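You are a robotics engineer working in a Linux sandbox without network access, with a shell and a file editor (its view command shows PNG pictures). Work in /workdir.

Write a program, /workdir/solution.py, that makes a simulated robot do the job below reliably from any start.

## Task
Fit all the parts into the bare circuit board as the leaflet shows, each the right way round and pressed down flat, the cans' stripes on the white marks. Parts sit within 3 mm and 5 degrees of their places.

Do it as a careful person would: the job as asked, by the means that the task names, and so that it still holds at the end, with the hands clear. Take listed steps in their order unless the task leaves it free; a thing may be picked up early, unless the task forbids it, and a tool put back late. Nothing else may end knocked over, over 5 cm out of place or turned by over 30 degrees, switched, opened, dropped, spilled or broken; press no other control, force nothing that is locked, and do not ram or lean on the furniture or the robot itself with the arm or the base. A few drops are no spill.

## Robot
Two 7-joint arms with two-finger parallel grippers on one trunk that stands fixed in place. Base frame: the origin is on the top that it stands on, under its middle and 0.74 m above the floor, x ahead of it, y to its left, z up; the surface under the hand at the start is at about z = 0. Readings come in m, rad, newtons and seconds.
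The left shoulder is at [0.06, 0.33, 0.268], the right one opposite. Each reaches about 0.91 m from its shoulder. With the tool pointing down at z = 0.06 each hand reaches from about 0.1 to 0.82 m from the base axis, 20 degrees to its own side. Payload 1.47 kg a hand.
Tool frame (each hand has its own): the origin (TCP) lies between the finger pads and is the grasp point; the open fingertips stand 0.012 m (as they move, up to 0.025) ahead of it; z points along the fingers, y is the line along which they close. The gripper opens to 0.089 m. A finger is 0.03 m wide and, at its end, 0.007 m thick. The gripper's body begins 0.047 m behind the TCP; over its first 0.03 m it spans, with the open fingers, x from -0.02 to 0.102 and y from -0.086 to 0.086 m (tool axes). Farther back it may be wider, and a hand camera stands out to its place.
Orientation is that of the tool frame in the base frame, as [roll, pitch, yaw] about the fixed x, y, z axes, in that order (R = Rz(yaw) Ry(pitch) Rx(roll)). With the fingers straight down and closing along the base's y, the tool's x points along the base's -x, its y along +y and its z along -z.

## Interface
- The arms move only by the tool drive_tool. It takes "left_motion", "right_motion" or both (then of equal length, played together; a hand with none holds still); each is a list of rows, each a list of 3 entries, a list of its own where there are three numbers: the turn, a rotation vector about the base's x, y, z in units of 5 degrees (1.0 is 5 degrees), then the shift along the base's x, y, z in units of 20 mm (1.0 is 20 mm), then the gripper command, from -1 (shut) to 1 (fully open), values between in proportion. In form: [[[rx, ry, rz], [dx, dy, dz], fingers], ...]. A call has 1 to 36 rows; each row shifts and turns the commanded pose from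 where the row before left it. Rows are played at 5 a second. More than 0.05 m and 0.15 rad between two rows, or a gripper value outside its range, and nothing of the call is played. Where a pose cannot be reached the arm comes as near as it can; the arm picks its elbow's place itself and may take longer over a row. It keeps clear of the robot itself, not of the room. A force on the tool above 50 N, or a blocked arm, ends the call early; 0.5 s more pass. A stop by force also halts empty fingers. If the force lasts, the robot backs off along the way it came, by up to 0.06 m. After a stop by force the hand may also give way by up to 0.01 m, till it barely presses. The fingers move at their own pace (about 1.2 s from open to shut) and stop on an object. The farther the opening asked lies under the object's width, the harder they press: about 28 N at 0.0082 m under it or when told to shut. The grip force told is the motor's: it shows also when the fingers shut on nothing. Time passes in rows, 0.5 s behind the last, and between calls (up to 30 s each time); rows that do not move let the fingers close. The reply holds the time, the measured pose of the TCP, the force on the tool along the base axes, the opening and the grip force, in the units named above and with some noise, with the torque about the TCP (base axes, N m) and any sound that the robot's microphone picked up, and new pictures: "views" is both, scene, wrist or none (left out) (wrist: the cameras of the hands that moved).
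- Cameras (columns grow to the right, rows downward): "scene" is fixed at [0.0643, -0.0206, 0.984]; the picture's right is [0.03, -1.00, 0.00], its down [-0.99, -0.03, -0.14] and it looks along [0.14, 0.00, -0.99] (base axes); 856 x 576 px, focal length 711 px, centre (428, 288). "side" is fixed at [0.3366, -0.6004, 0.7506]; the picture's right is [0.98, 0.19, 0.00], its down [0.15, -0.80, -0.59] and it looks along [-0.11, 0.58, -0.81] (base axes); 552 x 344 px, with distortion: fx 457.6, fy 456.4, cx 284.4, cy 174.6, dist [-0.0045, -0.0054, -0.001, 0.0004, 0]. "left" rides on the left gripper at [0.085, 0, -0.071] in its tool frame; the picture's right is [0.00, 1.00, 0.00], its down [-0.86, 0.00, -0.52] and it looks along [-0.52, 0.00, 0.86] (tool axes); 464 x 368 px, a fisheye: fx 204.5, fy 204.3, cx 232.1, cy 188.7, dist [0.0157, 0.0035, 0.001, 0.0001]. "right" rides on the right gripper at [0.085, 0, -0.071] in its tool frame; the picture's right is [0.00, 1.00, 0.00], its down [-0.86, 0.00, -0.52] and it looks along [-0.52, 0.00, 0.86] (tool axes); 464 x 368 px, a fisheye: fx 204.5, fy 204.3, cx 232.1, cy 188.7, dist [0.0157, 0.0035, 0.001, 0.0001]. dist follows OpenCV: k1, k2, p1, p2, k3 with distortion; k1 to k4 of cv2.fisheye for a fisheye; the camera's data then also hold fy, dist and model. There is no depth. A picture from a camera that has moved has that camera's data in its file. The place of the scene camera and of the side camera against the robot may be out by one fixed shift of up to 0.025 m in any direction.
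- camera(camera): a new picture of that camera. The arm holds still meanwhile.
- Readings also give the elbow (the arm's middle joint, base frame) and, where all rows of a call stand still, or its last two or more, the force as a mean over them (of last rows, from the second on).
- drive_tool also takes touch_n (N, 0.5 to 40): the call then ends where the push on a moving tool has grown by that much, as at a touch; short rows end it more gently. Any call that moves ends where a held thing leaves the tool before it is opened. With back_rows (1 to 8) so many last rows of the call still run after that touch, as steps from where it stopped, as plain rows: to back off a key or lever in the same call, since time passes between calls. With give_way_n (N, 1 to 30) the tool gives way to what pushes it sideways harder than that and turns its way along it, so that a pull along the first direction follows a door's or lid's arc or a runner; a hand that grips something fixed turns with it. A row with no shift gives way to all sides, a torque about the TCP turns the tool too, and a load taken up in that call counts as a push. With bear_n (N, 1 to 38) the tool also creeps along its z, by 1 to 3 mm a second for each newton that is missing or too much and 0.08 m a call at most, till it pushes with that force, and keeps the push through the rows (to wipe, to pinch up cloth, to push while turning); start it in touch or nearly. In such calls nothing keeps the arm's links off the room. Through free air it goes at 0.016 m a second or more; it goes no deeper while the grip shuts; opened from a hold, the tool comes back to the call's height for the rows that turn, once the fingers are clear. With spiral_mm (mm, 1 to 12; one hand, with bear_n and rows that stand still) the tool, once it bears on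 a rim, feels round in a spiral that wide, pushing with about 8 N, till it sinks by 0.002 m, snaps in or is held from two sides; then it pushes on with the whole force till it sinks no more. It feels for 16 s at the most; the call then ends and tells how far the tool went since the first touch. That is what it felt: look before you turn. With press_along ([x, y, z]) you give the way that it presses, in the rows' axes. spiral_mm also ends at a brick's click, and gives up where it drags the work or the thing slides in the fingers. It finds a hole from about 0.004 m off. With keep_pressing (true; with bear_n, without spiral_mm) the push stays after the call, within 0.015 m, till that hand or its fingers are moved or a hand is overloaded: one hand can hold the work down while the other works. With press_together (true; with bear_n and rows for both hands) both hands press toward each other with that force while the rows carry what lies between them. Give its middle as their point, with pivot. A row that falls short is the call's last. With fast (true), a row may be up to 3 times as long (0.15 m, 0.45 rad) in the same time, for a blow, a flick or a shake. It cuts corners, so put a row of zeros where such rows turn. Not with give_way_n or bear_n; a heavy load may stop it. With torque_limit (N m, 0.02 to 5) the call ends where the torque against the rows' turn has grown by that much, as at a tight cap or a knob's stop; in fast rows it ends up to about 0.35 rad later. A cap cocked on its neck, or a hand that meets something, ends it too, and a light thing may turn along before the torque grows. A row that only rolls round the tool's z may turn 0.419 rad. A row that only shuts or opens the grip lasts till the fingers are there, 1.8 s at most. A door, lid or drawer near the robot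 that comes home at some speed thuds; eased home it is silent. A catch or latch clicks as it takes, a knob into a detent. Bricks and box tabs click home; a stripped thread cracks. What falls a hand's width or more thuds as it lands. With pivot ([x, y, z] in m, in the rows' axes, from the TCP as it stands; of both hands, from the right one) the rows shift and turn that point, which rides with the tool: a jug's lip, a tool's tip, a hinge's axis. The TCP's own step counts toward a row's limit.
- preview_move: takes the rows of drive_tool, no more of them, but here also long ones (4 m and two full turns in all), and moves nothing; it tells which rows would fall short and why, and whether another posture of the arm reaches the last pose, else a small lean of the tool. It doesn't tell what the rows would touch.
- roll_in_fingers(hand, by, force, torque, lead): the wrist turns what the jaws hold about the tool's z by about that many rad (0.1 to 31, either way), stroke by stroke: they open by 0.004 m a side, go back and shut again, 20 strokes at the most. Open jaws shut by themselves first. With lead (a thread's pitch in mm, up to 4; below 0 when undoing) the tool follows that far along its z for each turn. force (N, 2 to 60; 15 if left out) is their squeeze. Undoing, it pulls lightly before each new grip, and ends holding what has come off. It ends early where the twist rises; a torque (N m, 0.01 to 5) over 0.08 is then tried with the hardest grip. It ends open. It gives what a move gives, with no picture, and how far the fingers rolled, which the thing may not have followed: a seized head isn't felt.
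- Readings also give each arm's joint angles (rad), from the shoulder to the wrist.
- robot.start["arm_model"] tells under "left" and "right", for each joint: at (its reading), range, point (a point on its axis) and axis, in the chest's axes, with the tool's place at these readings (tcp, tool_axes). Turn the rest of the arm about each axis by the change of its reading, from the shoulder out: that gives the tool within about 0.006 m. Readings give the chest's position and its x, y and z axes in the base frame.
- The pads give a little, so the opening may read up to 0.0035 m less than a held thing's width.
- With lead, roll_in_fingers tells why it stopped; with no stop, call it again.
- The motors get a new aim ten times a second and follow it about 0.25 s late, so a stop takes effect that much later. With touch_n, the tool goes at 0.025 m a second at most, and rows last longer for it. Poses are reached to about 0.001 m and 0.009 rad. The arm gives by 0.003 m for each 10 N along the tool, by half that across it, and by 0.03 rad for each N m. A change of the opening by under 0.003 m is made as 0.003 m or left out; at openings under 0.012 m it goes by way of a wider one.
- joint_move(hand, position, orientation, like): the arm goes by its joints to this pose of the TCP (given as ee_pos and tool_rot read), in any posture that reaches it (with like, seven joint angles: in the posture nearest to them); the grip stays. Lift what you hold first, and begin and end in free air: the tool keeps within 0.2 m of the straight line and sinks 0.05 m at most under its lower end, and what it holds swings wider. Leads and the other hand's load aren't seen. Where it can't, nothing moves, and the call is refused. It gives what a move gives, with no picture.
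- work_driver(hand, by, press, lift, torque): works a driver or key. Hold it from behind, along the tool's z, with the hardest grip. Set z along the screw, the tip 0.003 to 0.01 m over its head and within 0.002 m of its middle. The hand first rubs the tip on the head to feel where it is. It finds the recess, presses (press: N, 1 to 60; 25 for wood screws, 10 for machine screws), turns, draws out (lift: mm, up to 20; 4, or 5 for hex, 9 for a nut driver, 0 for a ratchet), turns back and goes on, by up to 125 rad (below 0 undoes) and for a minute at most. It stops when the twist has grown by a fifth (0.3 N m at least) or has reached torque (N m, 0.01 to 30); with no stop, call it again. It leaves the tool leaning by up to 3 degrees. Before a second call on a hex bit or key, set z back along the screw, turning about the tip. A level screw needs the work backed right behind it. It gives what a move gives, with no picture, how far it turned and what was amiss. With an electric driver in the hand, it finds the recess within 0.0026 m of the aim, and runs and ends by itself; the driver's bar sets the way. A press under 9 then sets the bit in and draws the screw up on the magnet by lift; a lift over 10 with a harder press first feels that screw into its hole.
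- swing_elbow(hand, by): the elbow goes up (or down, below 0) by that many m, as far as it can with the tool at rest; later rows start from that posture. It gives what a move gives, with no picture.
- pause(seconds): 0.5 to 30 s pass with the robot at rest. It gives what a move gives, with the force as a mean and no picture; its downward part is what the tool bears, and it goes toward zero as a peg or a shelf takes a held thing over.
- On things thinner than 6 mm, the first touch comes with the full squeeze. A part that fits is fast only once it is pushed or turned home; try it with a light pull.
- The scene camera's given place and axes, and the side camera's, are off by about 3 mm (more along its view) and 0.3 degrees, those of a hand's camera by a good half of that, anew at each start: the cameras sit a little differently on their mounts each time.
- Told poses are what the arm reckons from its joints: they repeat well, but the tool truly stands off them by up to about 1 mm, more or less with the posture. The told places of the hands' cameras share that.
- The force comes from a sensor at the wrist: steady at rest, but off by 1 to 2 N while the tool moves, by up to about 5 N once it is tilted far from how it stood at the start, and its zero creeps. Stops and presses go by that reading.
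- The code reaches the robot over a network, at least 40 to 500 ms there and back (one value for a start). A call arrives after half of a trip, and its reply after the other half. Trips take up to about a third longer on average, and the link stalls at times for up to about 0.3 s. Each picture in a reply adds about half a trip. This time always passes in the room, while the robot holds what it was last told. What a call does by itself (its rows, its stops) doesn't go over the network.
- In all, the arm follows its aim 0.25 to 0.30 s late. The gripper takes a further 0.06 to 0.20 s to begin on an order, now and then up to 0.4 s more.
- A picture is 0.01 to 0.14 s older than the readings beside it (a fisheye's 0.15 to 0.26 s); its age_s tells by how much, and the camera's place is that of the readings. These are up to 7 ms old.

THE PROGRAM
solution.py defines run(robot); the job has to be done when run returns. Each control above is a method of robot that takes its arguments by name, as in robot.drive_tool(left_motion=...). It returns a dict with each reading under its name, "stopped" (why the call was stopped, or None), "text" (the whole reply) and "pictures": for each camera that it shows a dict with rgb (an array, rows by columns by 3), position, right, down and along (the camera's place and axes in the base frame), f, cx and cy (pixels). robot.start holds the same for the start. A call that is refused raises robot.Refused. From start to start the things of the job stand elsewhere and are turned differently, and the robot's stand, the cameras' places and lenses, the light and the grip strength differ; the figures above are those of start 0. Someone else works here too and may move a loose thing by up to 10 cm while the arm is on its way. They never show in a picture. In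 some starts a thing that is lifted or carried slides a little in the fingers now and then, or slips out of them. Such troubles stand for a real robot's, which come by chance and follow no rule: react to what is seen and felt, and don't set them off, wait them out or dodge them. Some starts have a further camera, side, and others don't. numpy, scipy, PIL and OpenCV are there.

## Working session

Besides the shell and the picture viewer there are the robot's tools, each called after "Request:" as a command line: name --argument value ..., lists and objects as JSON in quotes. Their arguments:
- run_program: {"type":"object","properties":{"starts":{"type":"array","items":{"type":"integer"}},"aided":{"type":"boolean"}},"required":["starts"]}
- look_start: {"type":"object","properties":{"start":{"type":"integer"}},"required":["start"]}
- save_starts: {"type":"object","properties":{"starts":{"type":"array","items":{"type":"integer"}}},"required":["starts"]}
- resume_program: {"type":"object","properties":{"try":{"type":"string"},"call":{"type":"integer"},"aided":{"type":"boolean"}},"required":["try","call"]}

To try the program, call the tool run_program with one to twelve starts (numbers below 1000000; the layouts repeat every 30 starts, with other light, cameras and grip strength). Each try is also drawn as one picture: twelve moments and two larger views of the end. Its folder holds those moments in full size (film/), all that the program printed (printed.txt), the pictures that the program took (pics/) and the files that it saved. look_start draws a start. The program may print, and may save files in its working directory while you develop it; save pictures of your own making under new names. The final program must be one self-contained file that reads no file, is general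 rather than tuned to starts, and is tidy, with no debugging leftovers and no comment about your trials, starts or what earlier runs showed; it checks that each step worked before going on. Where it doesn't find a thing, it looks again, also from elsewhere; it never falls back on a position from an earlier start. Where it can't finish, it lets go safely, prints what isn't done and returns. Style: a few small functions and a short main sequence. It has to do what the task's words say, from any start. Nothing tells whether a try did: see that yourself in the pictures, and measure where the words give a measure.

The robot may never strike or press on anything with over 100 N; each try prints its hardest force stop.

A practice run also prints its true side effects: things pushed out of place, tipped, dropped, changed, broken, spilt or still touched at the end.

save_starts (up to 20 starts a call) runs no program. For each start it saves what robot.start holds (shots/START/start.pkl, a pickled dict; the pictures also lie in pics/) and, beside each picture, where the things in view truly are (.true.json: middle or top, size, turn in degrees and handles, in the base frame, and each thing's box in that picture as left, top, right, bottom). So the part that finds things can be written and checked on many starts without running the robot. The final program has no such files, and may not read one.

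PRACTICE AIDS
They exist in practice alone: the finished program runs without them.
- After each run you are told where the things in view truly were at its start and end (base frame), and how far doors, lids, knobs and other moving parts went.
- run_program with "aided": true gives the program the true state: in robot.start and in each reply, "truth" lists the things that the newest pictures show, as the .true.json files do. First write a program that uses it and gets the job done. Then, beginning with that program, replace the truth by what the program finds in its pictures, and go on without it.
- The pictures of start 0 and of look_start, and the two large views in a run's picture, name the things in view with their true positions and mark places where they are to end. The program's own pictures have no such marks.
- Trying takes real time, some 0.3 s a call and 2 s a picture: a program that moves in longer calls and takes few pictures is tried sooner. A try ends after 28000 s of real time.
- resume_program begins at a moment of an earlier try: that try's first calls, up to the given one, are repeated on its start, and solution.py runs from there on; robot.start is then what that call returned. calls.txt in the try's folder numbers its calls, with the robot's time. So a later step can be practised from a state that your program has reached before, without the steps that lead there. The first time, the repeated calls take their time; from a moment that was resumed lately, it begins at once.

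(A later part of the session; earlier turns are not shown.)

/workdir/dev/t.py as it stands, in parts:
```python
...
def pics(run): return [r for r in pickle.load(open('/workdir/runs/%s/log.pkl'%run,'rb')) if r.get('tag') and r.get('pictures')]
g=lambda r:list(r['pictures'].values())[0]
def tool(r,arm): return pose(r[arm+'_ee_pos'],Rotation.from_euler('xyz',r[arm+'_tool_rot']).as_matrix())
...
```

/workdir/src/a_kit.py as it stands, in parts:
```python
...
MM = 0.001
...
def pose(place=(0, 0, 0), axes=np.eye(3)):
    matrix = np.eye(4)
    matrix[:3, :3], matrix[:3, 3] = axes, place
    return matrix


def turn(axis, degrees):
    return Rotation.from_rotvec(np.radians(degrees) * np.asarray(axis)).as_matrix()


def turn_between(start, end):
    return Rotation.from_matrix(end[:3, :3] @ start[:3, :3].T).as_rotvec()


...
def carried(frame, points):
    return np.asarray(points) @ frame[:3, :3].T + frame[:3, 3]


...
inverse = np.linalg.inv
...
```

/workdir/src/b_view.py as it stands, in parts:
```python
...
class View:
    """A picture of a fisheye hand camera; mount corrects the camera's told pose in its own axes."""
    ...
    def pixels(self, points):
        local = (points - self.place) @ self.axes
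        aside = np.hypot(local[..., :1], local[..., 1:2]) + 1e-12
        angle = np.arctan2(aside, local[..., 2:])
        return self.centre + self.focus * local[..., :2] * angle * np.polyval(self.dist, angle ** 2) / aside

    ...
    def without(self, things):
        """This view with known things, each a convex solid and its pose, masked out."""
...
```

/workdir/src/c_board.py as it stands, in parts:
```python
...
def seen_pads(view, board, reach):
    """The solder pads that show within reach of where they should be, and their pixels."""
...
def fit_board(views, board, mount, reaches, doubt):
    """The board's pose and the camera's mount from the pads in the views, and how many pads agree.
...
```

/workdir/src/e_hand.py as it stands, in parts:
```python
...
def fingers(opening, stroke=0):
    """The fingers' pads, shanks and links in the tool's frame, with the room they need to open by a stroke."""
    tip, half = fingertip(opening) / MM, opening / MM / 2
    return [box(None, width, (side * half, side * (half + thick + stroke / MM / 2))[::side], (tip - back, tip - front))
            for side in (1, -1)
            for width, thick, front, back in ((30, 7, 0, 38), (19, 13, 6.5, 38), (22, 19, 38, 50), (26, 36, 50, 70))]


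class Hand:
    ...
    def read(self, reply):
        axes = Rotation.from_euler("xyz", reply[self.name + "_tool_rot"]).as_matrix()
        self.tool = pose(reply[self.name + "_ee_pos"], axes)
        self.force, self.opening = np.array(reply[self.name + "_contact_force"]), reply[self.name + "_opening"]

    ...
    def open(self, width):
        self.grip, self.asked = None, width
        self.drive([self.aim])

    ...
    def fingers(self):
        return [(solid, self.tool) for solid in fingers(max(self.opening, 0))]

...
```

```bash
cd /workdir && grep -v "press missed" runs/018_start2/trace.txt | grep -v choose | grep -v "TROUBLE lost" | cut -c1-110 | head -90; grep survey runs/018_start*/trace.txt | tr -d ' ' | cut -c1-900
```

```text
[  30] cal right [243.6 -31.4  19.5][-0.1  0.1 -0. ] [-0.7 -0.9 -2.2] [-1.4  1.3  0.9]
[  86] cal left [245.1 -30.4  20.4][0.  0.1 0.1] [ 0.3  0.6 -4.2] [-0.5  0.   1.2]
[ 108] survey {'T1': '[322.6 159.6  14. ][ 0.   0.  -0.1]', 'Q1': '[ 327.8 -339.1   14. ][  -0.    -0.  -177.7
[ 108] ===== K1 call 68
[ 127] confirm [ 198. -223.   14.][0. 0. 0.] -> [ 198.  -223.2   14. ][-0.   0.   0.4]
[ 136] closed 15.400000000000002 15.7 [0.5 0.5 0.6][ 0.  -0.1  0.1] [-0.1 -0.2 -0.5]
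[ 154] press seated [-0.6  0.6 -0.4][-0.6 -0.2  0. ] path 9.8/0 7.9/-0 6.9/3 5.9/6 5.4/10 5.0/12 4.9/16 3.7/19
[ 158] ===== BZ call 95
[ 170] confirm [198. 163.  14.][0. 0. 0.] -> [196.  161.3  14. ][ -0.   -0.  119.4]
[ 170] TROUBLE the part faces another way than it seemed to ['_run_code', '<module>', 'run', 'run', 'fit', 'ta
[ 185] confirm [196.  161.3  14. ][ -0.   -0.  119.4] -> [196.3 161.8  14. ][  0.    0.  -29.5]
[ 185] TROUBLE the part faces another way than it seemed to ['_run_code', '<module>', 'run', 'run', 'fit', 'ta
[ 199] confirm [196.3 161.8  14. ][  0.    0.  -29.5] -> [196.4 161.6  14. ][-0. -0. -0.]
[ 199] TROUBLE the part faces another way than it seemed to ['_run_code', '<module>', 'run', 'run', 'fit', 'ta
[ 202] ===== T2 call 116
[ 211] confirm [198. 225.  14.][0. 0. 0.] -> [196.5 223.6  14. ][-0.   0.  -0.2]
[ 220] closed 19.0 19.3 [-0.2  0.7  0.6][ 0.1 -0.  -0.2] [0.1 2.3 0.1]
[ 232] press seated [-0.3  1.2  1.4][ 0.  -0.1 -0.2] path 10.5/0 8.7/-0 6.6/2 4.5/5 3.2/6 1.4/6
[ 236] ===== J1 call 137
[ 242] confirm [198. 287.  14.][0. 0. 0.] -> [196.5 285.8  14. ][  -0.    -0.  -179.8]
[ 242] TROUBLE the part faces another way than it seemed to ['_run_code', '<module>', 'run', 'run', 'fit', 'ta
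[ 248] confirm [196.5 285.8  14. ][  -0.    -0.  -179.8] -> [196.4 285.9  14. ][-0.   0.  -0.4]
[ 248] TROUBLE the part faces another way than it seemed to ['_run_code', '<module>', 'run', 'run', 'fit', 'ta
[ 254] confirm [196.4 285.9  14. ][-0.   0.  -0.4] -> [196.6 285.7  14. ][-0.   0.  -0.2]
[ 263] closed 16.000000000000004 16.0 [-0.2  0.7  0.2][ 0.  -0.  -0.1] [0. 1. 0.]
[ 275] press seated [-0.3  1.5  1.1][-0.2 -0.4  0.1] path 10.1/-0 8.0/-0 6.2/1 4.6/5 3.7/7 1.2/6
[ 279] ===== C5 call 170
[ 304] confirm [ 198. -285.   14.][0. 0. 0.] -> [ 196.5 -285.6   14. ][ 0.  -0.   4.6]
[ 312] closed 25.600000000000005 26.3 [ 0.6 -0.3  0.5][ 0.1  0.1 -0.1] [-0.3  1.5 -0.2]
[ 343] press stuck [-1.2  0.5 -5.3][ 0.1  0.  -0.1] path 7.5/7 7.3/6 6.2/7 6.0/11 5.9/15 5.9/18 5.9/23 5.8/29 
[ 361] press seated [ 0.8 -1.6 -0.4][ 0.1  0.1 -0. ] path 10.0/-0 7.8/-0 5.9/-1 3.6/-0 2.2/3 2.1/6 2.0/12 1.5/
[ 362] ===== C6 call 225
[ 368] confirm [ 198. -347.   14.][0. 0. 0.] -> [ 196.1 -347.4   14. ][ 0.  -0.   2.8]
[ 377] closed 25.600000000000005 26.3 [ 0.4 -0.3  0.3][ 0.2 -0.1 -0.1] [ 0.4 -0.6  0. ]
[ 399] press seated [-1.6  0.5  2.2][-0.2  0.   0.2] path 8.3/5 7.4/3 6.7/7 5.4/9 4.4/11 2.2/10
[ 403] ===== F1 call 255
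[ 420] confirm [260. 225.  14.][0. 0. 0.] -> [258.2 223.5  14. ][0.  0.  1.6]
[ 430] closed 19.0 19.3 [ 0.2  1.  -0.4][ 0.1 -0.1 -0.2] [ 0.4  0.3 -0.2]
[ 449] press stuck [ 0.8  1.1 -2. ][ 0.1 -0.2 -0. ] path 9.5/-0 8.2/2 6.8/5 6.3/8 6.1/13 5.5/17 5.4/19 4.0/21 
[ 466] TROUBLE the part did not go home ['_run_code', '<module>', 'run', 'run', 'fit', 'insert']
[ 472] ===== F2 call 303
[ 485] confirm [260. 287.  14.][0. 0. 0.] -> [258.9 285.2  14. ][ -0.   0. 179.]
[ 485] TROUBLE the part faces another way than it seemed to ['_run_code', '<module>', 'run', 'run', 'fit', 'ta
[ 491] confirm [258.9 285.2  14. ][ -0.   0. 179.] -> [259.1 284.8  14. ][-0.  -0.   0.2]
[ 491] TROUBLE the part faces another way than it seemed to ['_run_code', '<module>', 'run', 'run', 'fit', 'ta
[ 498] confirm [259.1 284.8  14. ][-0.  -0.   0.2] -> [258.7 285.1  14. ][-0.  -0.   0.3]
[ 506] closed 19.0 19.3 [0.3 0.7 0.3][0.1 0.  0.3] [ 0.4  0.9 -0.1]
[ 523] press stuck [ 0.4  1.3 -1.9][ 0.1 -0.2 -0.2] path 9.6/-0 8.3/2 7.1/6 6.6/9 6.3/16 6.2/21 4.3/21 4.0/24 
[ 541] ===== C1 call 354
[ 552] confirm [260. 163.  14.][0. 0. 0.] -> [258.7 161.7  14. ][-0.   0.   0.2]
[ 560] closed 16.0 16.0 [ 0.1 -0.2  0.5][ 0.1 -0.1 -0. ] [ 0.4  0.7 -0.1]
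[ 564] roll [ 0.3 -0.  -0.7][-0.  -0.   5.8] [(-90.0, [0.285, 0.02, 0.06])]
[ 577] press seated [0.4 0.8 0.8][0.4 0.  0.3] path 10.1/0 8.5/0 8.3/8 6.7/7 6.2/10 6.2/16 5.6/21 0.7/11
[ 581] ===== C2 call 380
[ 587] confirm [322. 225.  14.][0. 0. 0.] -> [320.3 223.5  14. ][-0.   0.  -0.1]
[ 595] closed 16.0 16.0 [0.6 0.4 0.3][ 0.1  0.1 -0. ] [0.3 0.8 0.3]
[ 600] roll [ 0.3  0.1 -0.5][ 0.  -0.  10.4] [(-90.0, [0.261, 0.021, 0.059])]
[ 614] press seated [ 0.2  1.1 -0.9][ 0.3  0.2 -0.4] path 9.7/0 7.9/4 7.9/7 7.1/10 6.8/13 6.7/19 6.7/25 6.1/28
[ 618] ===== C3 call 407
[ 628] confirm [322. 287.  14.][0. 0. 0.] -> [322.7 286.3  14. ][-0.   0.  -1.4]
[ 636] closed 16.0 16.0 [0.5 0.3 0.6][-0.1  0.   0.1] [-0.2 -0.3 -0.6]
[ 642] roll [ 0.2 -0.1 -1. ][0. 0. 3.] [(-89.0, [0.237, 0.021, 0.061])]
[ 654] press seated [1.1 0.8 0.9][-0.6  0.2 -0.1] path 9.8/-0 7.8/-1 6.7/2 5.4/6 4.6/10 3.0/10 0.9/8
[ 657] ===== U1 call 433
[ 664] confirm [ 260. -223.   14.][0. 0. 0.] -> False
[ 664] TROUBLE the part no longer stands where it was ['_run_code', '<module>', 'run', 'run', 'fit', 'take_sta
[ 671] ===== Q1 call 443
[ 677] confirm [ 322. -232.   14.][0. 0. 0.] -> [ 327.6 -232.6   14. ][  -0.    -0.  -173.7]
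[ 677] TROUBLE the part faces another way than it seemed to ['_run_code', '<module>', 'run', 'run', 'fit', 'ta
[ 684] confirm [ 327.6 -232.6   14. ][  -0.    -0.  -173.7] -> [ 329.5 -233.2   14. ][  -0.    -0.  -171.9]
[ 692] closed 56.00000000000001 57.1 [0.1 0.8 0.3][ 0.4  0.1 -0. ] [-0.8  3.1  0.9]
[ 816] TROUBLE the pins did not find their holes ['_run_code', '<module>', 'run', 'run', 'fit', 'insert']
[ 827] STOPPED 572 stopped in row 6 (left hand): the force on the tool changed by as much as was asked; the co
[ 836] confirm [ 329.5 -233.2   14. ][  -0.    -0.  -171.9] -> [ 323.4 -233.4   14. ][ 0.  -0.   1.1]
[ 836] TROUBLE the part faces another way than it seemed to ['_run_code', '<module>', 'run', 'run', 'fit', 'ta
[ 840] ===== Q2 call 582
[ 858] confirm [ 322. -338.   14.][0. 0. 0.] -> [ 321.8 -338.9   14. ][ 0.  0. -0.]
[ 867] closed 56.00000000000001 56.0 [0.4 0.7 0.1][ 0.  -0.2  0. ] [ 0.5 -0.2 -0.1]
[ 882] press seated [ 2.2  1.1 -0.3][ 0.3 -0.6  0. ] path 9.3/0 7.9/2 6.5/4 5.9/8 5.5/13 4.3/16 3.6/21 2.5/24 
[ 886] ===== C4 call 608
[ 908] confirm [ 260. -347.   14.][0. 0. 0.] -> [ 259.  -347.2   14. ][  0.   -0.  -38.7]
[ 908] TROUBLE the part faces another way than it seemed to ['_run_code', '<module>', 'run', 'run', 'fit', 'ta
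[ 926] confirm [ 259.  -347.2   14. ][  0.   -0.  -38.7] -> [ 259.9 -347.5   14. ][0.  0.  2.9]
[ 926] TROUBLE the part faces another way than it seemed to ['_run_code', '<module>', 'run', 'run', 'fit', 'ta
[ 942] confirm [ 259.9 -347.5   14. ][0.  0.  2.9] -> [ 259.4 -347.4   14. ][  0.   -0.  -50.3]
[ 942] TROUBLE the part faces another way than it seemed to ['_run_code', '<module>', 'run', 'run', 'fit', 'ta
[ 945] ===== L1 call 631
[ 949] confirm [ 260. -291.   14.][0. 0. 0.] -> [ 260.1 -291.7   14. ][-0.  -0.   0.6]
[ 957] closed 14.400000000000007 14.8 [-0.  -0.1 -0.6][-0.1 -0.  -0.1] [ 0.3  0.5 -0.7]
[ 976] press seated [-0.   0.5 -1.8][-0.1 -0.2 -0.1] path 9.0/0 6.7/-0 5.8/2 4.9/5 4.4/8 4.1/12 3.9/15 3.0/16 
runs/018_start1/trace.txt:[115]survey{'T1':'[322.2160.114.][0.0.-0.2]','Q1':'[326.3-340.414.][0.0.-4.3]','Q2':'[328.3-232.814.][-0.-0.-177.6]','C4':'[259.7-348.614.][0.0.0.8]','L1':'[260.1-292.614.][0.0.-3.3]','U1':'[260.5-224.14.][0.0.0.1]','C1':'[260.1163.314.][0.0.0.6]','C2':'[321.8225.114.][0.0.-1.3]','C3':'[321.4288.214.][0.0.7.8]','T2':'[197.8225.614.][0.0.0.9]','C5':'[198.-347.614.][0.0.-1.1]','C6':'[199.2-286.414.][0.0.0.9]','K1':'[198.7-224.314.][0.0.-3.1]','J1':'[197.3287.114.][0.0.1.1]','F1':'[260.3225.614.][0.0.0.6]','F2':'[259.3287.214.][0.0.-4.9]','BZ':'[197.4163.614.][0.0.-67.6]'}
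runs/018_start2/trace.txt:[108]survey{'T1':'[322.6159.614.][0.0.-0.1]','Q1':'[327.8-339.114.][-0.-0.-177.7]','Q2':'[326.6-231.914.][-0.-0.-179.9]','C4':'[258.4-347.914.][0.0.-0.8]','L1':'[259.-292.214.][0.0.-4.6]','U1':'[258.4-223.614.][0.0.1.6]','C1':'[260.4162.614.][0.0.-1.5]','C2':'[322.4224.714.][0.0.-1.3]','C3':'[321.9286.614.][0.0.0.7]','T2':'[198.6224.314.][0.0.2.1]','C5':'[196.5-347.714.][0.0.-1.9]','C6':'[197.6-286.414.][0.0.3.5]','K1':'[196.5-224.514.][0.0.-1.1]','J1':'[198.5286.414.][0.0.1.6]','F1':'[260.8224.914.][0.0.-2.9]','F2':'[260.8286.814.][0.0.-1.9]','BZ':'[198.6162.914.][0.0.0.1]'}
```

```bash
cd /workdir && cat dev/e13.py dev/cal2.py; ls runs; head -30 runs/014_start4/trace.txt | cut -c1-200
```

```text
def run(robot):
    log=[]
    L=Arm1(robot,'left',log);R=Arm1(robot,'right',log)
    def snap(A,tag):
        rd={k:v for k,v in A.r.items() if k not in('pictures','truth','text')}
        r=A.snap(tag);r['arm']=A.name;r['read']=rd
    def park(A):
        A.goto([0.33,A.side*0.25,0.30],down());A.goto([0.33,A.side*0.55,0.30],down(A.side*45))
    park(L)
    for A in (R,L):
        A.goto([0.33,A.side*0.25,0.28],down());A.grip(0.02);s=A.side
        for i,(p,y,t) in enumerate([((.30,-.03,.16),0,0),((.26,-.03,.09),0,0),((.26,-.03,.09),90,0),((.26,-.03,.09),180,0),((.24,-.03,.09),90,0),((.28,-.03,.09),0,25),((.28,-.03,.09),0,-20),
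            ((.26,-.03,.09),0,0),((.28,.054,.07),0,0),((.254,.054,.07),0,0),((.28,.022,.07),0,0),((.28,-.03,.07),0,0),((.28,-.11,.07),0,0),((.25,-.11,.07),0,0),((.26,-.03,.09),0,0)]):
            A.goto(p,down(y*s,t));snap(A,('now',i))
            A.drive([[[0,0,0],[0,0,0],A.g]]*3);snap(A,('still',i))
        park(A)
    pickle.dump([r for r in log if r.get('tag')],open('log.pkl','wb'))
import sys;sys.path.insert(0,'dev')
from cal1 import *
for st in (6,9,5):
    L=pics('017_start%d'%st)
    for arm in('left','right'):
        V=[g(r) for r in L if r['tag'][0]=='still' and r['arm']==arm]
        x=np.r_[np.zeros(6),0.245,-0.03,0.0198,0,0,0]
        for rad in(0.005,0.0015,0.001):
            O=[observe(corr(c,x[:6]),holes(x[6:]),rad) for c in V]
            f=lambda x:np.concatenate([(project(corr(c,x[:6]),holes(x[6:])[I])-U).ravel() for c,(I,U) in zip(V,O)])
            s=least_squares(f,x,loss='cauchy',f_scale=0.5,x_scale=0.001);x=s.x
        print(st,arm,'mount',x[:3]*1000,np.degrees(x[3:6]),'board',x[6:9]*1000,np.degrees(x[9:]),np.median(np.abs(s.fun)).round(2))
        for t in('now','still'):
            out=[]
            for r in L:
                if r['arm']==arm and r['tag'][0]==t:
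                    c=corr(g(r),x[:6]);I,U=observe(c,holes(x[6:]),0.0025)
                    s=least_squares(lambda b:(project(c,holes(b)[I])-U).ravel(),x[6:],loss='cauchy',f_scale=0.2,x_scale=0.001)
                    S=np.array(r['read'][arm+'_ee_pos'])*[1,1,0]-[.245,-.03,0];at=lambda b:Rot.from_rotvec(b[3:6]).apply(S)+b[:3]
                    out.append(np.r_[(at(s.x)-at(x[6:]))*1000,np.degrees(s.x[3:]-x[9:])])
            out=np.array(out);print('   ',t,'std',out.std(0))
            if st==6 and t=='still': print(np.round(out.T,1))
002_start1
004_start0
005_start0
006_start0
007_start0
008_start0
009_start0
010_start0
011_start0
012_start0
013_start0
013_start1
013_start2
013_start3
014_start4
014_start5
014_start6
014_start7
014_start8
014_start9
015_start0
015_start10
015_start11
015_start12
015_start13
015_start14
015_start15
015_start16
015_start17
015_start18
015_start19
015_start30
016_start4
017_start5
017_start6
017_start9
018_start1
018_start2
===== relay K1 left 0
   grip t76  rot [0.1 0.  0. ] (array([  0.4,   1.1, -23.8]), -90.0, 0) op 18.9 F [0.2 0.4 0.4]  []
   out t78  rot [0.1 0.  0. ] (array([  0. ,   0.8, -23.6]), -90.0, 0) op 18.9 F [0.3 0.7 0.2]  []
   lifted t80  rot [0.1 0.  0. ] (array([  0.4,   0.2, -23.3]), -90.0, 0) op 18.9 F [0.2 0.4 0.2]  []
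   across t81  rot [-0.  -0.1  0.1] (array([  0.2,   0.2, -24.4]), -90.0, 0) op 18.9 F [0.5 0.2 0.1]  []
   over t83  rot [0.1 0.  0. ] (array([  0. ,   0.6, -22.9]), -90.0, 0) op 18.9 F [ 0.1  0.6 -0.2]  []
   start0 t84 ('d', array([ 0.3,  0.1, 10. ]), 'aim', array([0. , 0. , 9.5])) rot [ 0.1 -0.1  0. ] (array([  0.1,   0. , -23.6]), -90.0, 0) op 18.9 F [0.2 0.3 0. ]  []
   in t85 ('d', array([ 0.2, -0.1,  7.3]), 'aim', array([0. , 0. , 7.2])) rot [ 0.1 -0.1  0. ] (array([  0.2,   0.2, -23.9]), -90.0, 0) op 18.9 F [ 0.3 -0.4  0. ]  []
   in t86 ('d', array([ 0. , -0.3,  6.5]), 'aim', array([0. , 0. , 4.9])) rot [0.1 0.  0. ] (array([  0.4,   0.4, -24.1]), -90.0, 0) op 18.9 F [-0.4  0.3  2.5]  []
   in t88 ('d', array([ 0.2, -0.3,  5.5]), 'aim', array([-0.2,  0.4,  2.6])) rot [-0.  -0.1  0. ] (array([  0.2,   0.4, -24.1]), -90.0, 0) op 18.9 F [-0.4  1.2  6. ]  []
   in t89 ('d', array([ 0.2, -0.4,  5.1]), 'aim', array([-0.4,  1. ,  0.3])) rot [-0.  -0.1  0. ] (array([  0.2,   0.5, -23.7]), -90.0, 0) op 18.9 F [-0.8  2.8  9.6]  []
   in t90 ('d', array([ 0.4, -0.3,  4.6]), 'aim', array([-0.7,  1.7, -2. ])) rot [-0.1 -0.1 -0. ] (array([  0. ,   0.4, -24.2]), -90.0, 0) op 18.9 F [-0.8  3.1 13.1]  []
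   in t91 ('d', array([ 0. , -0.1,  4. ]), 'aim', array([-1. ,  2.5, -4.3])) rot [-0.3 -0.2 -0. ] (array([  0.4,   0.2, -23.6]), -90.0, 0) op 18.9 F [-1.2  3.2 15.4]  []
   in t92 ('d', array([ 0.4, -0.2,  3.5]), 'aim', array([-1.3,  3.3, -6.6])) rot [-0.1  0.4 -0. ] (array([  0. ,   0.3, -24.1]), -90.0, 1) op 18.9 F [-0.6  2.6 18.1]  []
   in t93 ('d', array([ 0.2, -0.4,  2.7]), 'aim', array([-1.5,  4. , -8.9])) rot [ 0.1 -0.1  0. ] (array([  0.2,   0.5, -23.3]), -90.0, 0) op 18.9 F [-1.3  4.6 21.6]  []
   in t94 ('d', array([ 0.1, -0.3,  0.1]), 'aim', array([ -1.8,   4.9, -11.2])) rot [-0.2 -0.2 -0. ] (array([  0.3,   0.4, -23.7]), -90.0, 0) op 18.9 F [-0.1  1.  20. ]  ['heard: snap']
   unl t96 ('d', array([ 0.1, -0.4,  0. ]), 'aim', array([ 0.1, -0.3,  0.1])) rot [-0.1 -0.2 -0. ] (array([  0.3,   0.5, -23.6]), -90.0, 0) op 18.9 F [0.5 0.3 1.2]  []
   open t98 ('d', array([ 0.1, -0.4,  0. ]), 'aim', array([ 0.1, -0.3,  0.1])) rot [-0.1 -0.2 -0. ] (array([  0.3,   0.5, -23.6]), -90.0, 0) op 24.8 F [0.1 0.6 0.2]  []
  END  0snap20 ([0.207, -0.112, 0.025], -90.0, 0)
===== buzzer BZ right 0
   grip t120  rot [-0.2 -0.   0.2] (array([  0.3,  -0.8, -25. ]), -90.0, 1) op 12.1 F [0.1 0.5 0. ]  []
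   out t122  rot [-0.2 -0.   0.2] (array([  0.4,  -0.3, -25.2]), -90.0, 1) op 12.1 F [ 0.4  0.3 -0.4]  []
   lifted t123  rot [-0.3 -0.   0.2] (array([  0.4,  -0.6, -25.3]), -90.0, 1) op 12.1 F [ 0.2  0.3 -0.7]  []
   across t125  rot [-0.1 -0.   0.2] (array([  0.1,  -0.3, -25. ]), -90.0, 1) op 12.1 F [ 0.5  0.1 -0.1]  []
   over t126  rot [-0.2 -0.   0.2] (array([ -0.3,  -0.4, -25.1]), -90.0, 1) op 12.1 F [-0.2  0.5 -0.2]  []
   start0 t128 ('d', array([-0.1,  0.2,  9.1]), 'aim', array([0. , 0. , 9.5])) rot [-0.2 -0.   0.2] (array([  0.4,   0. , -24.9]), -90.0, 1) op 12.1 F [ 0.2  0.4 -0.1]  []
   in t129 ('d', array([-0.2, -0.2,  6.6]), 'aim', array([0. , 0. , 7.2])) rot [-0.2 -0.   0.2] (array([  0.5,  -0.6, -25.4]), -90.0, 2) op 12.1 F [0.6 0.3 0.7]  []
   in t130 ('d', array([-0.4,  0.2,  5.4]), 'aim', array([0. , 0. , 4.9])) rot [-0.2 -0.   0.2] (array([  0.7,  -1. , -25.2]), -90.0, 2) op 12.1 F [-0.5 -0.2  2.6]  []
   in t132 ('d', array([-0.2,  0.4,  4. ]), 'aim', array([-0.3, -0.5,  2.6])) rot [ 0.3 -0.  -0.3] (array([  0.5,  -0.2, -24.8]), -90.0, 3) op 12.1 F [ 1.2 -0.8  3.8]  []
   in t133 ('d', array([-0.4,  0.5,  2.9]), 'aim', array([-0.4, -1. ,  0.3])) rot [ 0.1 -0.2  0.2] (array([  0.7,  -0.3, -25.7]), -90.0, 3) op 12.1 F [0.  0.1 5.9]  []
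```

```bash
cd /workdir && cat > dev/v17.py <<'E'
exec(open('dev/t.py').read())
import re
for st in range(4,10):
    txt=open('runs/014_start%d/trace.txt'%st).read().split('===== ')[1:]
    d={}
    for b in txt:
        h=b.split('\n')[0].split();arm,yaw=h[-2],h[-1]
        E=[list(map(float,m.split(','))) for m in re.findall(r'(?:across|over|start0|lifted).*rot \[.*?\] \(array\(\[(.*?)\]\)',b)]
        if E: d.setdefault((arm,yaw),[]).append(np.mean(E,0)[1])
    print(st,{k:(np.round(np.median(v),1),np.round(np.std(v),1),len(v)) for k,v in sorted(d.items())})
for st in (5,6,9):
    L=pics('017_start%d'%st)
    for arm in('left','right'):
        V=[View(g(r),np.zeros(6)).without([(s,tool(r['read'],arm)) for s in fingers(.02)]) for r in L if r['tag'][0]=='still' and r['arm']==arm]
        B,m,n=fit_board(V,pose([.245,-.03,.0196],turn(Z,-90)),np.zeros(6),(6*MM,3*MM,1*MM),1)
        print(st,arm,B[:3,3]*1000-[245,-30,19.6],m[:3]*1000,np.degrees(m[3:]),n)
r=[r for r in pics('018_start1')][:7]
for x in r: print(carried(inverse(x['tool']),g(x)['position'])*1000, x['tool'][:3,0])
E
python3 dev/v17.py; grep -n "def rel\|def tr\|centre" dev/e10.py | head
```

```text
4 {('left', '0'): (np.float64(0.2), np.float64(0.0), 1), ('left', '180'): (np.float64(-33.7), np.float64(34.0), 2), ('right', '-180'): (np.float64(-0.3), np.float64(0.0), 1), ('right', '0'): (np.float64(-0.4), np.float64(0.0), 3)}
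5 {('left', '0'): (np.float64(0.6), np.float64(0.3), 6), ('left', '180'): (np.float64(-33.0), np.float64(34.0), 2), ('right', '-180'): (np.float64(0.1), np.float64(0.0), 1), ('right', '0'): (np.float64(0.0), np.float64(0.2), 7)}
6 {('left', '0'): (np.float64(0.2), np.float64(0.1), 6), ('left', '180'): (np.float64(0.1), np.float64(0.1), 2), ('right', '-180'): (np.float64(-0.1), np.float64(0.0), 1), ('right', '0'): (np.float64(-0.2), np.float64(0.2), 7)}
7 {('left', '0'): (np.float64(-0.0), np.float64(0.1), 6), ('left', '180'): (np.float64(-34.0), np.float64(33.9), 2), ('right', '-180'): (np.float64(-0.1), np.float64(0.0), 1), ('right', '0'): (np.float64(0.2), np.float64(0.1), 7)}
8 {('left', '0'): (np.float64(0.1), np.float64(0.2), 6), ('left', '180'): (np.float64(-32.5), np.float64(32.7), 2), ('right', '-180'): (np.float64(-0.4), np.float64(0.0), 1), ('right', '0'): (np.float64(0.0), np.float64(0.2), 7)}
9 {('left', '0'): (np.float64(-0.3), np.float64(0.1), 6), ('left', '180'): (np.float64(-34.6), np.float64(34.0), 2), ('right', '-180'): (np.float64(-0.5), np.float64(0.0), 1), ('right', '0'): (np.float64(-0.2), np.float64(0.1), 7)}
5 left [ 0.05 -0.96  0.11] [-0.48  0.26  1.03] [-0.09  0.05  0.04] 427
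5 right [-0.13  1.   -0.41] [ 0.81  0.63 -1.93] [-0.06  0.08  0.06] 416
6 left [-0.71  0.12  0.82] [-0.88 -0.72  0.37] [-0.15 -0.03  0.02] 415
6 right [ 0.15  1.67 -0.12] [-1.13 -1.51 -1.05] [-0.09  0.19 -0.01] 427
9 left [ 0.96  0.47 -0.05] [ 0.65 -2.02  1.46] [-0.18 -0.07 -0.06] 425
9 right [ 0.99 -0.16 -0.04] [ 1.54  1.24 -0.53] [-0.23  0.02 -0.13] 424
[ 84.6   -1.22 -69.7 ] [-1.  0.  0.]
[ 84.21  -1.14 -69.91] [-0.91 -0.    0.42]
[ 84.84  -1.05 -69.61] [-0.94  0.   -0.34]
[ 84.5   -1.16 -69.6 ] [-1.  0.  0.]
[ 84.7   -0.89 -69.6 ] [-1.  0.  0.]
[ 83.86   0.65 -69.87] [-0.  1. -0.]
[ 85.35   1.08 -69.88] [ 1.  0. -0.]
7:    T=[(t['name'],t['centre']) for t in robot.start['truth']]+[('large tr',[0.322,0.160,0])]
20:        return min(c,key=lambda t:np.linalg.norm(np.array(t['centre'])-p)) if c else None
21:    def rel(A,name,tag,q=None):
25:        P('  ',tag,'t%.0f'%A.r['time'],'' if q is None else ('d',(A.pos-q)*1000,'aim',(A.aim-q)*1000),'rot',e,t and ((np.array(t['centre'])-A.pos)*1000,t['yaw'],t['tilt']),'op %.1f'%(1000*A.r[A.name+'_opening']),'F',A.force,(A.r['stopped'] or '')[:60],ex)
76:        if t and (np.linalg.norm(np.array(t['centre'][:2])-p[:2])>0.002 or t['tilt']>2): P('MOVED',t);short.append(key+':MOVED');continue
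79:        A.grip(0);t0=rel(A,name,'grip');off=A.pos-p;r0=t0 and np.array(t0['centre'])-A.pos;snap(A,(key,'grip'))
87:            s=np.array(t['centre'])-A.pos-r0;dy=t['yaw']-t0['yaw']
104:        A.goto([A.pos[0],A.pos[1],0.125],down(y));t=near(A,name,q);P('  END',note,t and (t['centre'],t['yaw'],t['tilt']));short.append(key+':'+note.strip())
```

```bash
cd /workdir && cat > dev/v17.py <<'E'
exec(open('dev/t.py').read())
NOM=pose([.085,0,-.071],Rotation.from_matrix(np.array([[0,1,0],[-.856,0,-.517],[-.517,0,.856]]).T).as_matrix())
def resid(V,B):
    e=[]
    for v in V:
        p,u=seen_pads(v,B,1*MM);e.append(v.pixels(carried(B,p))-u)
    return np.median(np.abs(np.vstack(e))),np.sqrt(np.mean([np.median(x,0)**2 for x in e]))
for st in (5,6,9):
    L=pics('017_start%d'%st)
    for arm in('left','right'):
        R=[r for r in L if r['tag'][0]=='still' and r['arm']==arm]
        V=[View(g(r),np.zeros(6)).without([(s,tool(r['read'],arm)) for s in fingers(.02)]) for r in R]
        if st==6:
            for i in (1,2,3,5,6,8,13): 
                d=inverse(tool(R[i]['read'],arm)@NOM)@V[i].told;print('    ',d[:3,3]*1000,np.degrees(turn_between(pose(),d)),'base',(V[i].told-tool(R[i]['read'],arm)@NOM)[:3,3]*1000,np.degrees(turn_between(tool(R[i]['read'],arm)@NOM,V[i].told)))
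        for mode in 'AB':
            if mode=='B':
                for v,r in zip(V,R): v.told=tool(r['read'],arm)@NOM
            B,m,n=fit_board(V,pose([.245,-.03,.0196],turn(Z,-90)),np.zeros(6),(6*MM,3*MM,1*MM),1)
            print(st,arm,mode,B[:3,3]*1000-[245,-30,19.6],np.degrees(turn_between(pose(axes=turn(Z,-90)),B)),m[:3]*1000,np.degrees(m[3:]),n,np.round(resid(V,B),3))
E
python3 dev/v17.py; cat start0/pics/000_left.json; python3 - <<'E'
import pickle,numpy as np
np.set_printoptions(precision=2,suppress=True)
from scipy.spatial.transform import Rotation as R
for s in range(0,30,3):
    d=pickle.load(open('/workdir/shots/%d/start.pkl'%s,'rb'))
    o=[]
    for a in('left','right'):
        T=R.from_euler('xyz',d[a+'_tool_rot']).as_matrix();p=d['pictures'][a]
        o+=[T.T@(np.array(p['position'])-d[a+'_ee_pos'])*1000,T.T@p['along']*100,round(p['f'],1)]
    print(s,*o)
E
```

```text
5 left A [ 0.05 -0.96  0.11] [-0.12  0.01  0.04] [-0.48  0.26  1.03] [-0.09  0.05  0.04] 427 [0.14 0.19]
5 left B [ 0.21 -0.96  0.12] [-0.11  0.07  0.06] [-0.39  0.14  1.39] [-0.04  0.    0.06] 427 [0.1  0.14]
5 right A [-0.13  1.   -0.41] [-0.12  0.01  0.  ] [ 0.81  0.63 -1.93] [-0.06  0.08  0.06] 416 [0.09 0.11]
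5 right B [-0.24 -0.08  0.75] [-0.08  0.03 -0.05] [ 1.04  0.54 -1.97] [-0.03  0.01  0.16] 415 [0.11 0.11]
     [-0.01 -0.38  0.24] [0.03 0.04 0.07] base [-0.2  -0.01 -0.4 ] [ 0.08  0.03 -0.04]
     [ 0.29 -0.15  0.53] [0.01 0.03 0.05] base [-0.3   0.14 -0.53] [-0.01  0.06 -0.03]
     [-0.22  0.04  0.41] [-0.05 -0.02  0.1 ] base [-0.24  0.22 -0.33] [-0.04  0.05 -0.1 ]
     [-0.02 -0.46  0.17] [0.1  0.06 0.12] base [-0.44 -0.02 -0.22] [ 0.08  0.1  -0.11]
     [ 0.02 -0.43  0.03] [ 0.02 -0.05  0.01] base [-0.25  0.02 -0.35] [-0.02  0.02 -0.05]
     [ 0.26 -0.79  0.03] [ 0.06 -0.01  0.06] base [-0.66  0.26 -0.43] [ 0.02  0.06 -0.06]
     [ 0.26 -0.7   0.08] [ 0.06 -0.03  0.08] base [-0.56  0.26 -0.43] [ 0.02  0.06 -0.08]
6 left A [-0.71  0.12  0.82] [ 0.02  0.01 -0.02] [-0.88 -0.72  0.37] [-0.15 -0.03  0.02] 415 [0.12 0.14]
6 left B [-0.2  -0.08  0.66] [0.1  0.02 0.04] [-1.1  -0.91  0.89] [-0.11  0.02  0.08] 414 [0.12 0.15]
     [ 1.18 -0.81  1.15] [ 0.05 -0.03  0.09] base [-0.1   1.18 -1.4 ] [ 0.02  0.05 -0.09]
     [-0.07 -2.17  0.41] [-0.04 -0.12  0.02] base [-0.07  1.64 -1.47] [-0.04  0.09 -0.07]
     [-1.24 -0.52  1.44] [-0.09 -0.12  0.06] base [-0.3   1.24 -1.5 ] [ 0.07  0.09 -0.11]
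     [ 1.54 -0.47  1.21] [ 0.09 -0.01  0.06] base [-0.34  1.54 -1.25] [-0.01  0.09 -0.06]
     [ 1.25 -1.05  0.67] [ 0.05 -0.01  0.05] base [-0.13  1.25 -1.24] [ 0.03  0.05 -0.04]
     [ 1.15 -1.05  1.08] [ 0.01 -0.01  0.02] base [-0.34  1.15 -1.47] [ 0.    0.01 -0.02]
     [ 1.22 -1.03  0.86] [ 0.02 -0.04  0.08] base [-0.44  1.22 -1.27] [ 0.01  0.02 -0.09]
6 right A [ 0.15  1.67 -0.12] [ 0.04  0.01 -0.01] [-1.13 -1.51 -1.05] [-0.09  0.19 -0.01] 427 [0.11 0.15]
6 right B [0.49 0.21 0.83] [0.15 0.08 0.02] [-1.51 -1.52 -0.61] [-0.01  0.27  0.06] 426 [0.13 0.15]
9 left A [ 0.96  0.47 -0.05] [ 0.03 -0.18  0.01] [ 0.65 -2.02  1.46] [-0.18 -0.07 -0.06] 425 [0.11 0.14]
9 left B [0.71 0.24 0.01] [ 0.01 -0.07  0.02] [ 0.71 -1.92  1.79] [-0.06 -0.1  -0.12] 419 [0.14 0.18]
9 right A [ 0.99 -0.16 -0.04] [-0.03 -0.07 -0.02] [ 1.54  1.24 -0.53] [-0.23  0.02 -0.13] 424 [0.1  0.12]
9 right B [0.08 0.24 1.04] [-0.01 -0.07 -0.01] [ 1.49  1.11 -0.75] [-0.28  0.06 -0.12] 423 [0.12 0.18]
{"position": [0.3294, 0.2061, 0.3484], "right": [-0.0005, 1.0, 0.0003], "down": [0.8561, 0.0003, 0.5168], "along": [0.5168, 0.0005, -0.8561], "f": 204.5, "cx": 232.1, "cy": 188.7, "fy": 204.3, "dist": [0.0157, 0.0035, 0.001, 0.0001], "model": "fisheye", "age_s": 0.196}0 [ 84.7   -0.39 -70.8 ] [-51.68   0.07  85.61] 204.5 [ 85.2   -1.29 -69.9 ] [-51.72   0.05  85.59] 204.5
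3 [ 85.6    0.64 -70.6 ] [-51.53  -0.05  85.7 ] 204.5 [ 85.1    1.18 -69.9 ] [-51.49  -0.28  85.72] 204.5
6 [ 85.54  -0.16 -70.43] [-51.73   0.08  85.58] 204.5 [ 85.1    1.28 -69.6 ] [-51.63  -0.05  85.64] 204.5
9 [ 84.76   0.05 -70.57] [-51.79   0.    85.54] 204.5 [ 84.6   -0.39 -69.8 ] [-51.79   0.09  85.55] 204.5
12 [ 85.4   -0.19 -70.7 ] [-51.63  -0.07  85.64] 204.5 [ 86.4    0.52 -69.7 ] [-51.62   0.02  85.65] 204.5
15 [ 84.5   -0.45 -70.6 ] [-51.7   -0.04  85.6 ] 204.5 [ 85.5   -0.99 -69.9 ] [-51.66  -0.17  85.63] 204.5
18 [ 84.6    0.79 -70.5 ] [-51.71  -0.18  85.6 ] 204.5 [ 84.    -0.28 -69.8 ] [-51.71  -0.09  85.59] 204.5
21 [ 85.35  -0.32 -70.63] [-51.66   0.07  85.63] 204.5 [ 86.2   -0.15 -69.7 ] [-51.62   0.15  85.66] 204.5
24 [ 85.1   -0.11 -70.9 ] [-51.76  -0.3   85.56] 204.5 [ 86.4    0.49 -70.  ] [-51.79  -0.18  85.55] 204.5
27 [ 85.33   0.71 -70.68] [-51.61  -0.02  85.65] 204.5 [ 84.8    1.18 -69.9 ] [-51.55  -0.13  85.69] 204.5
```

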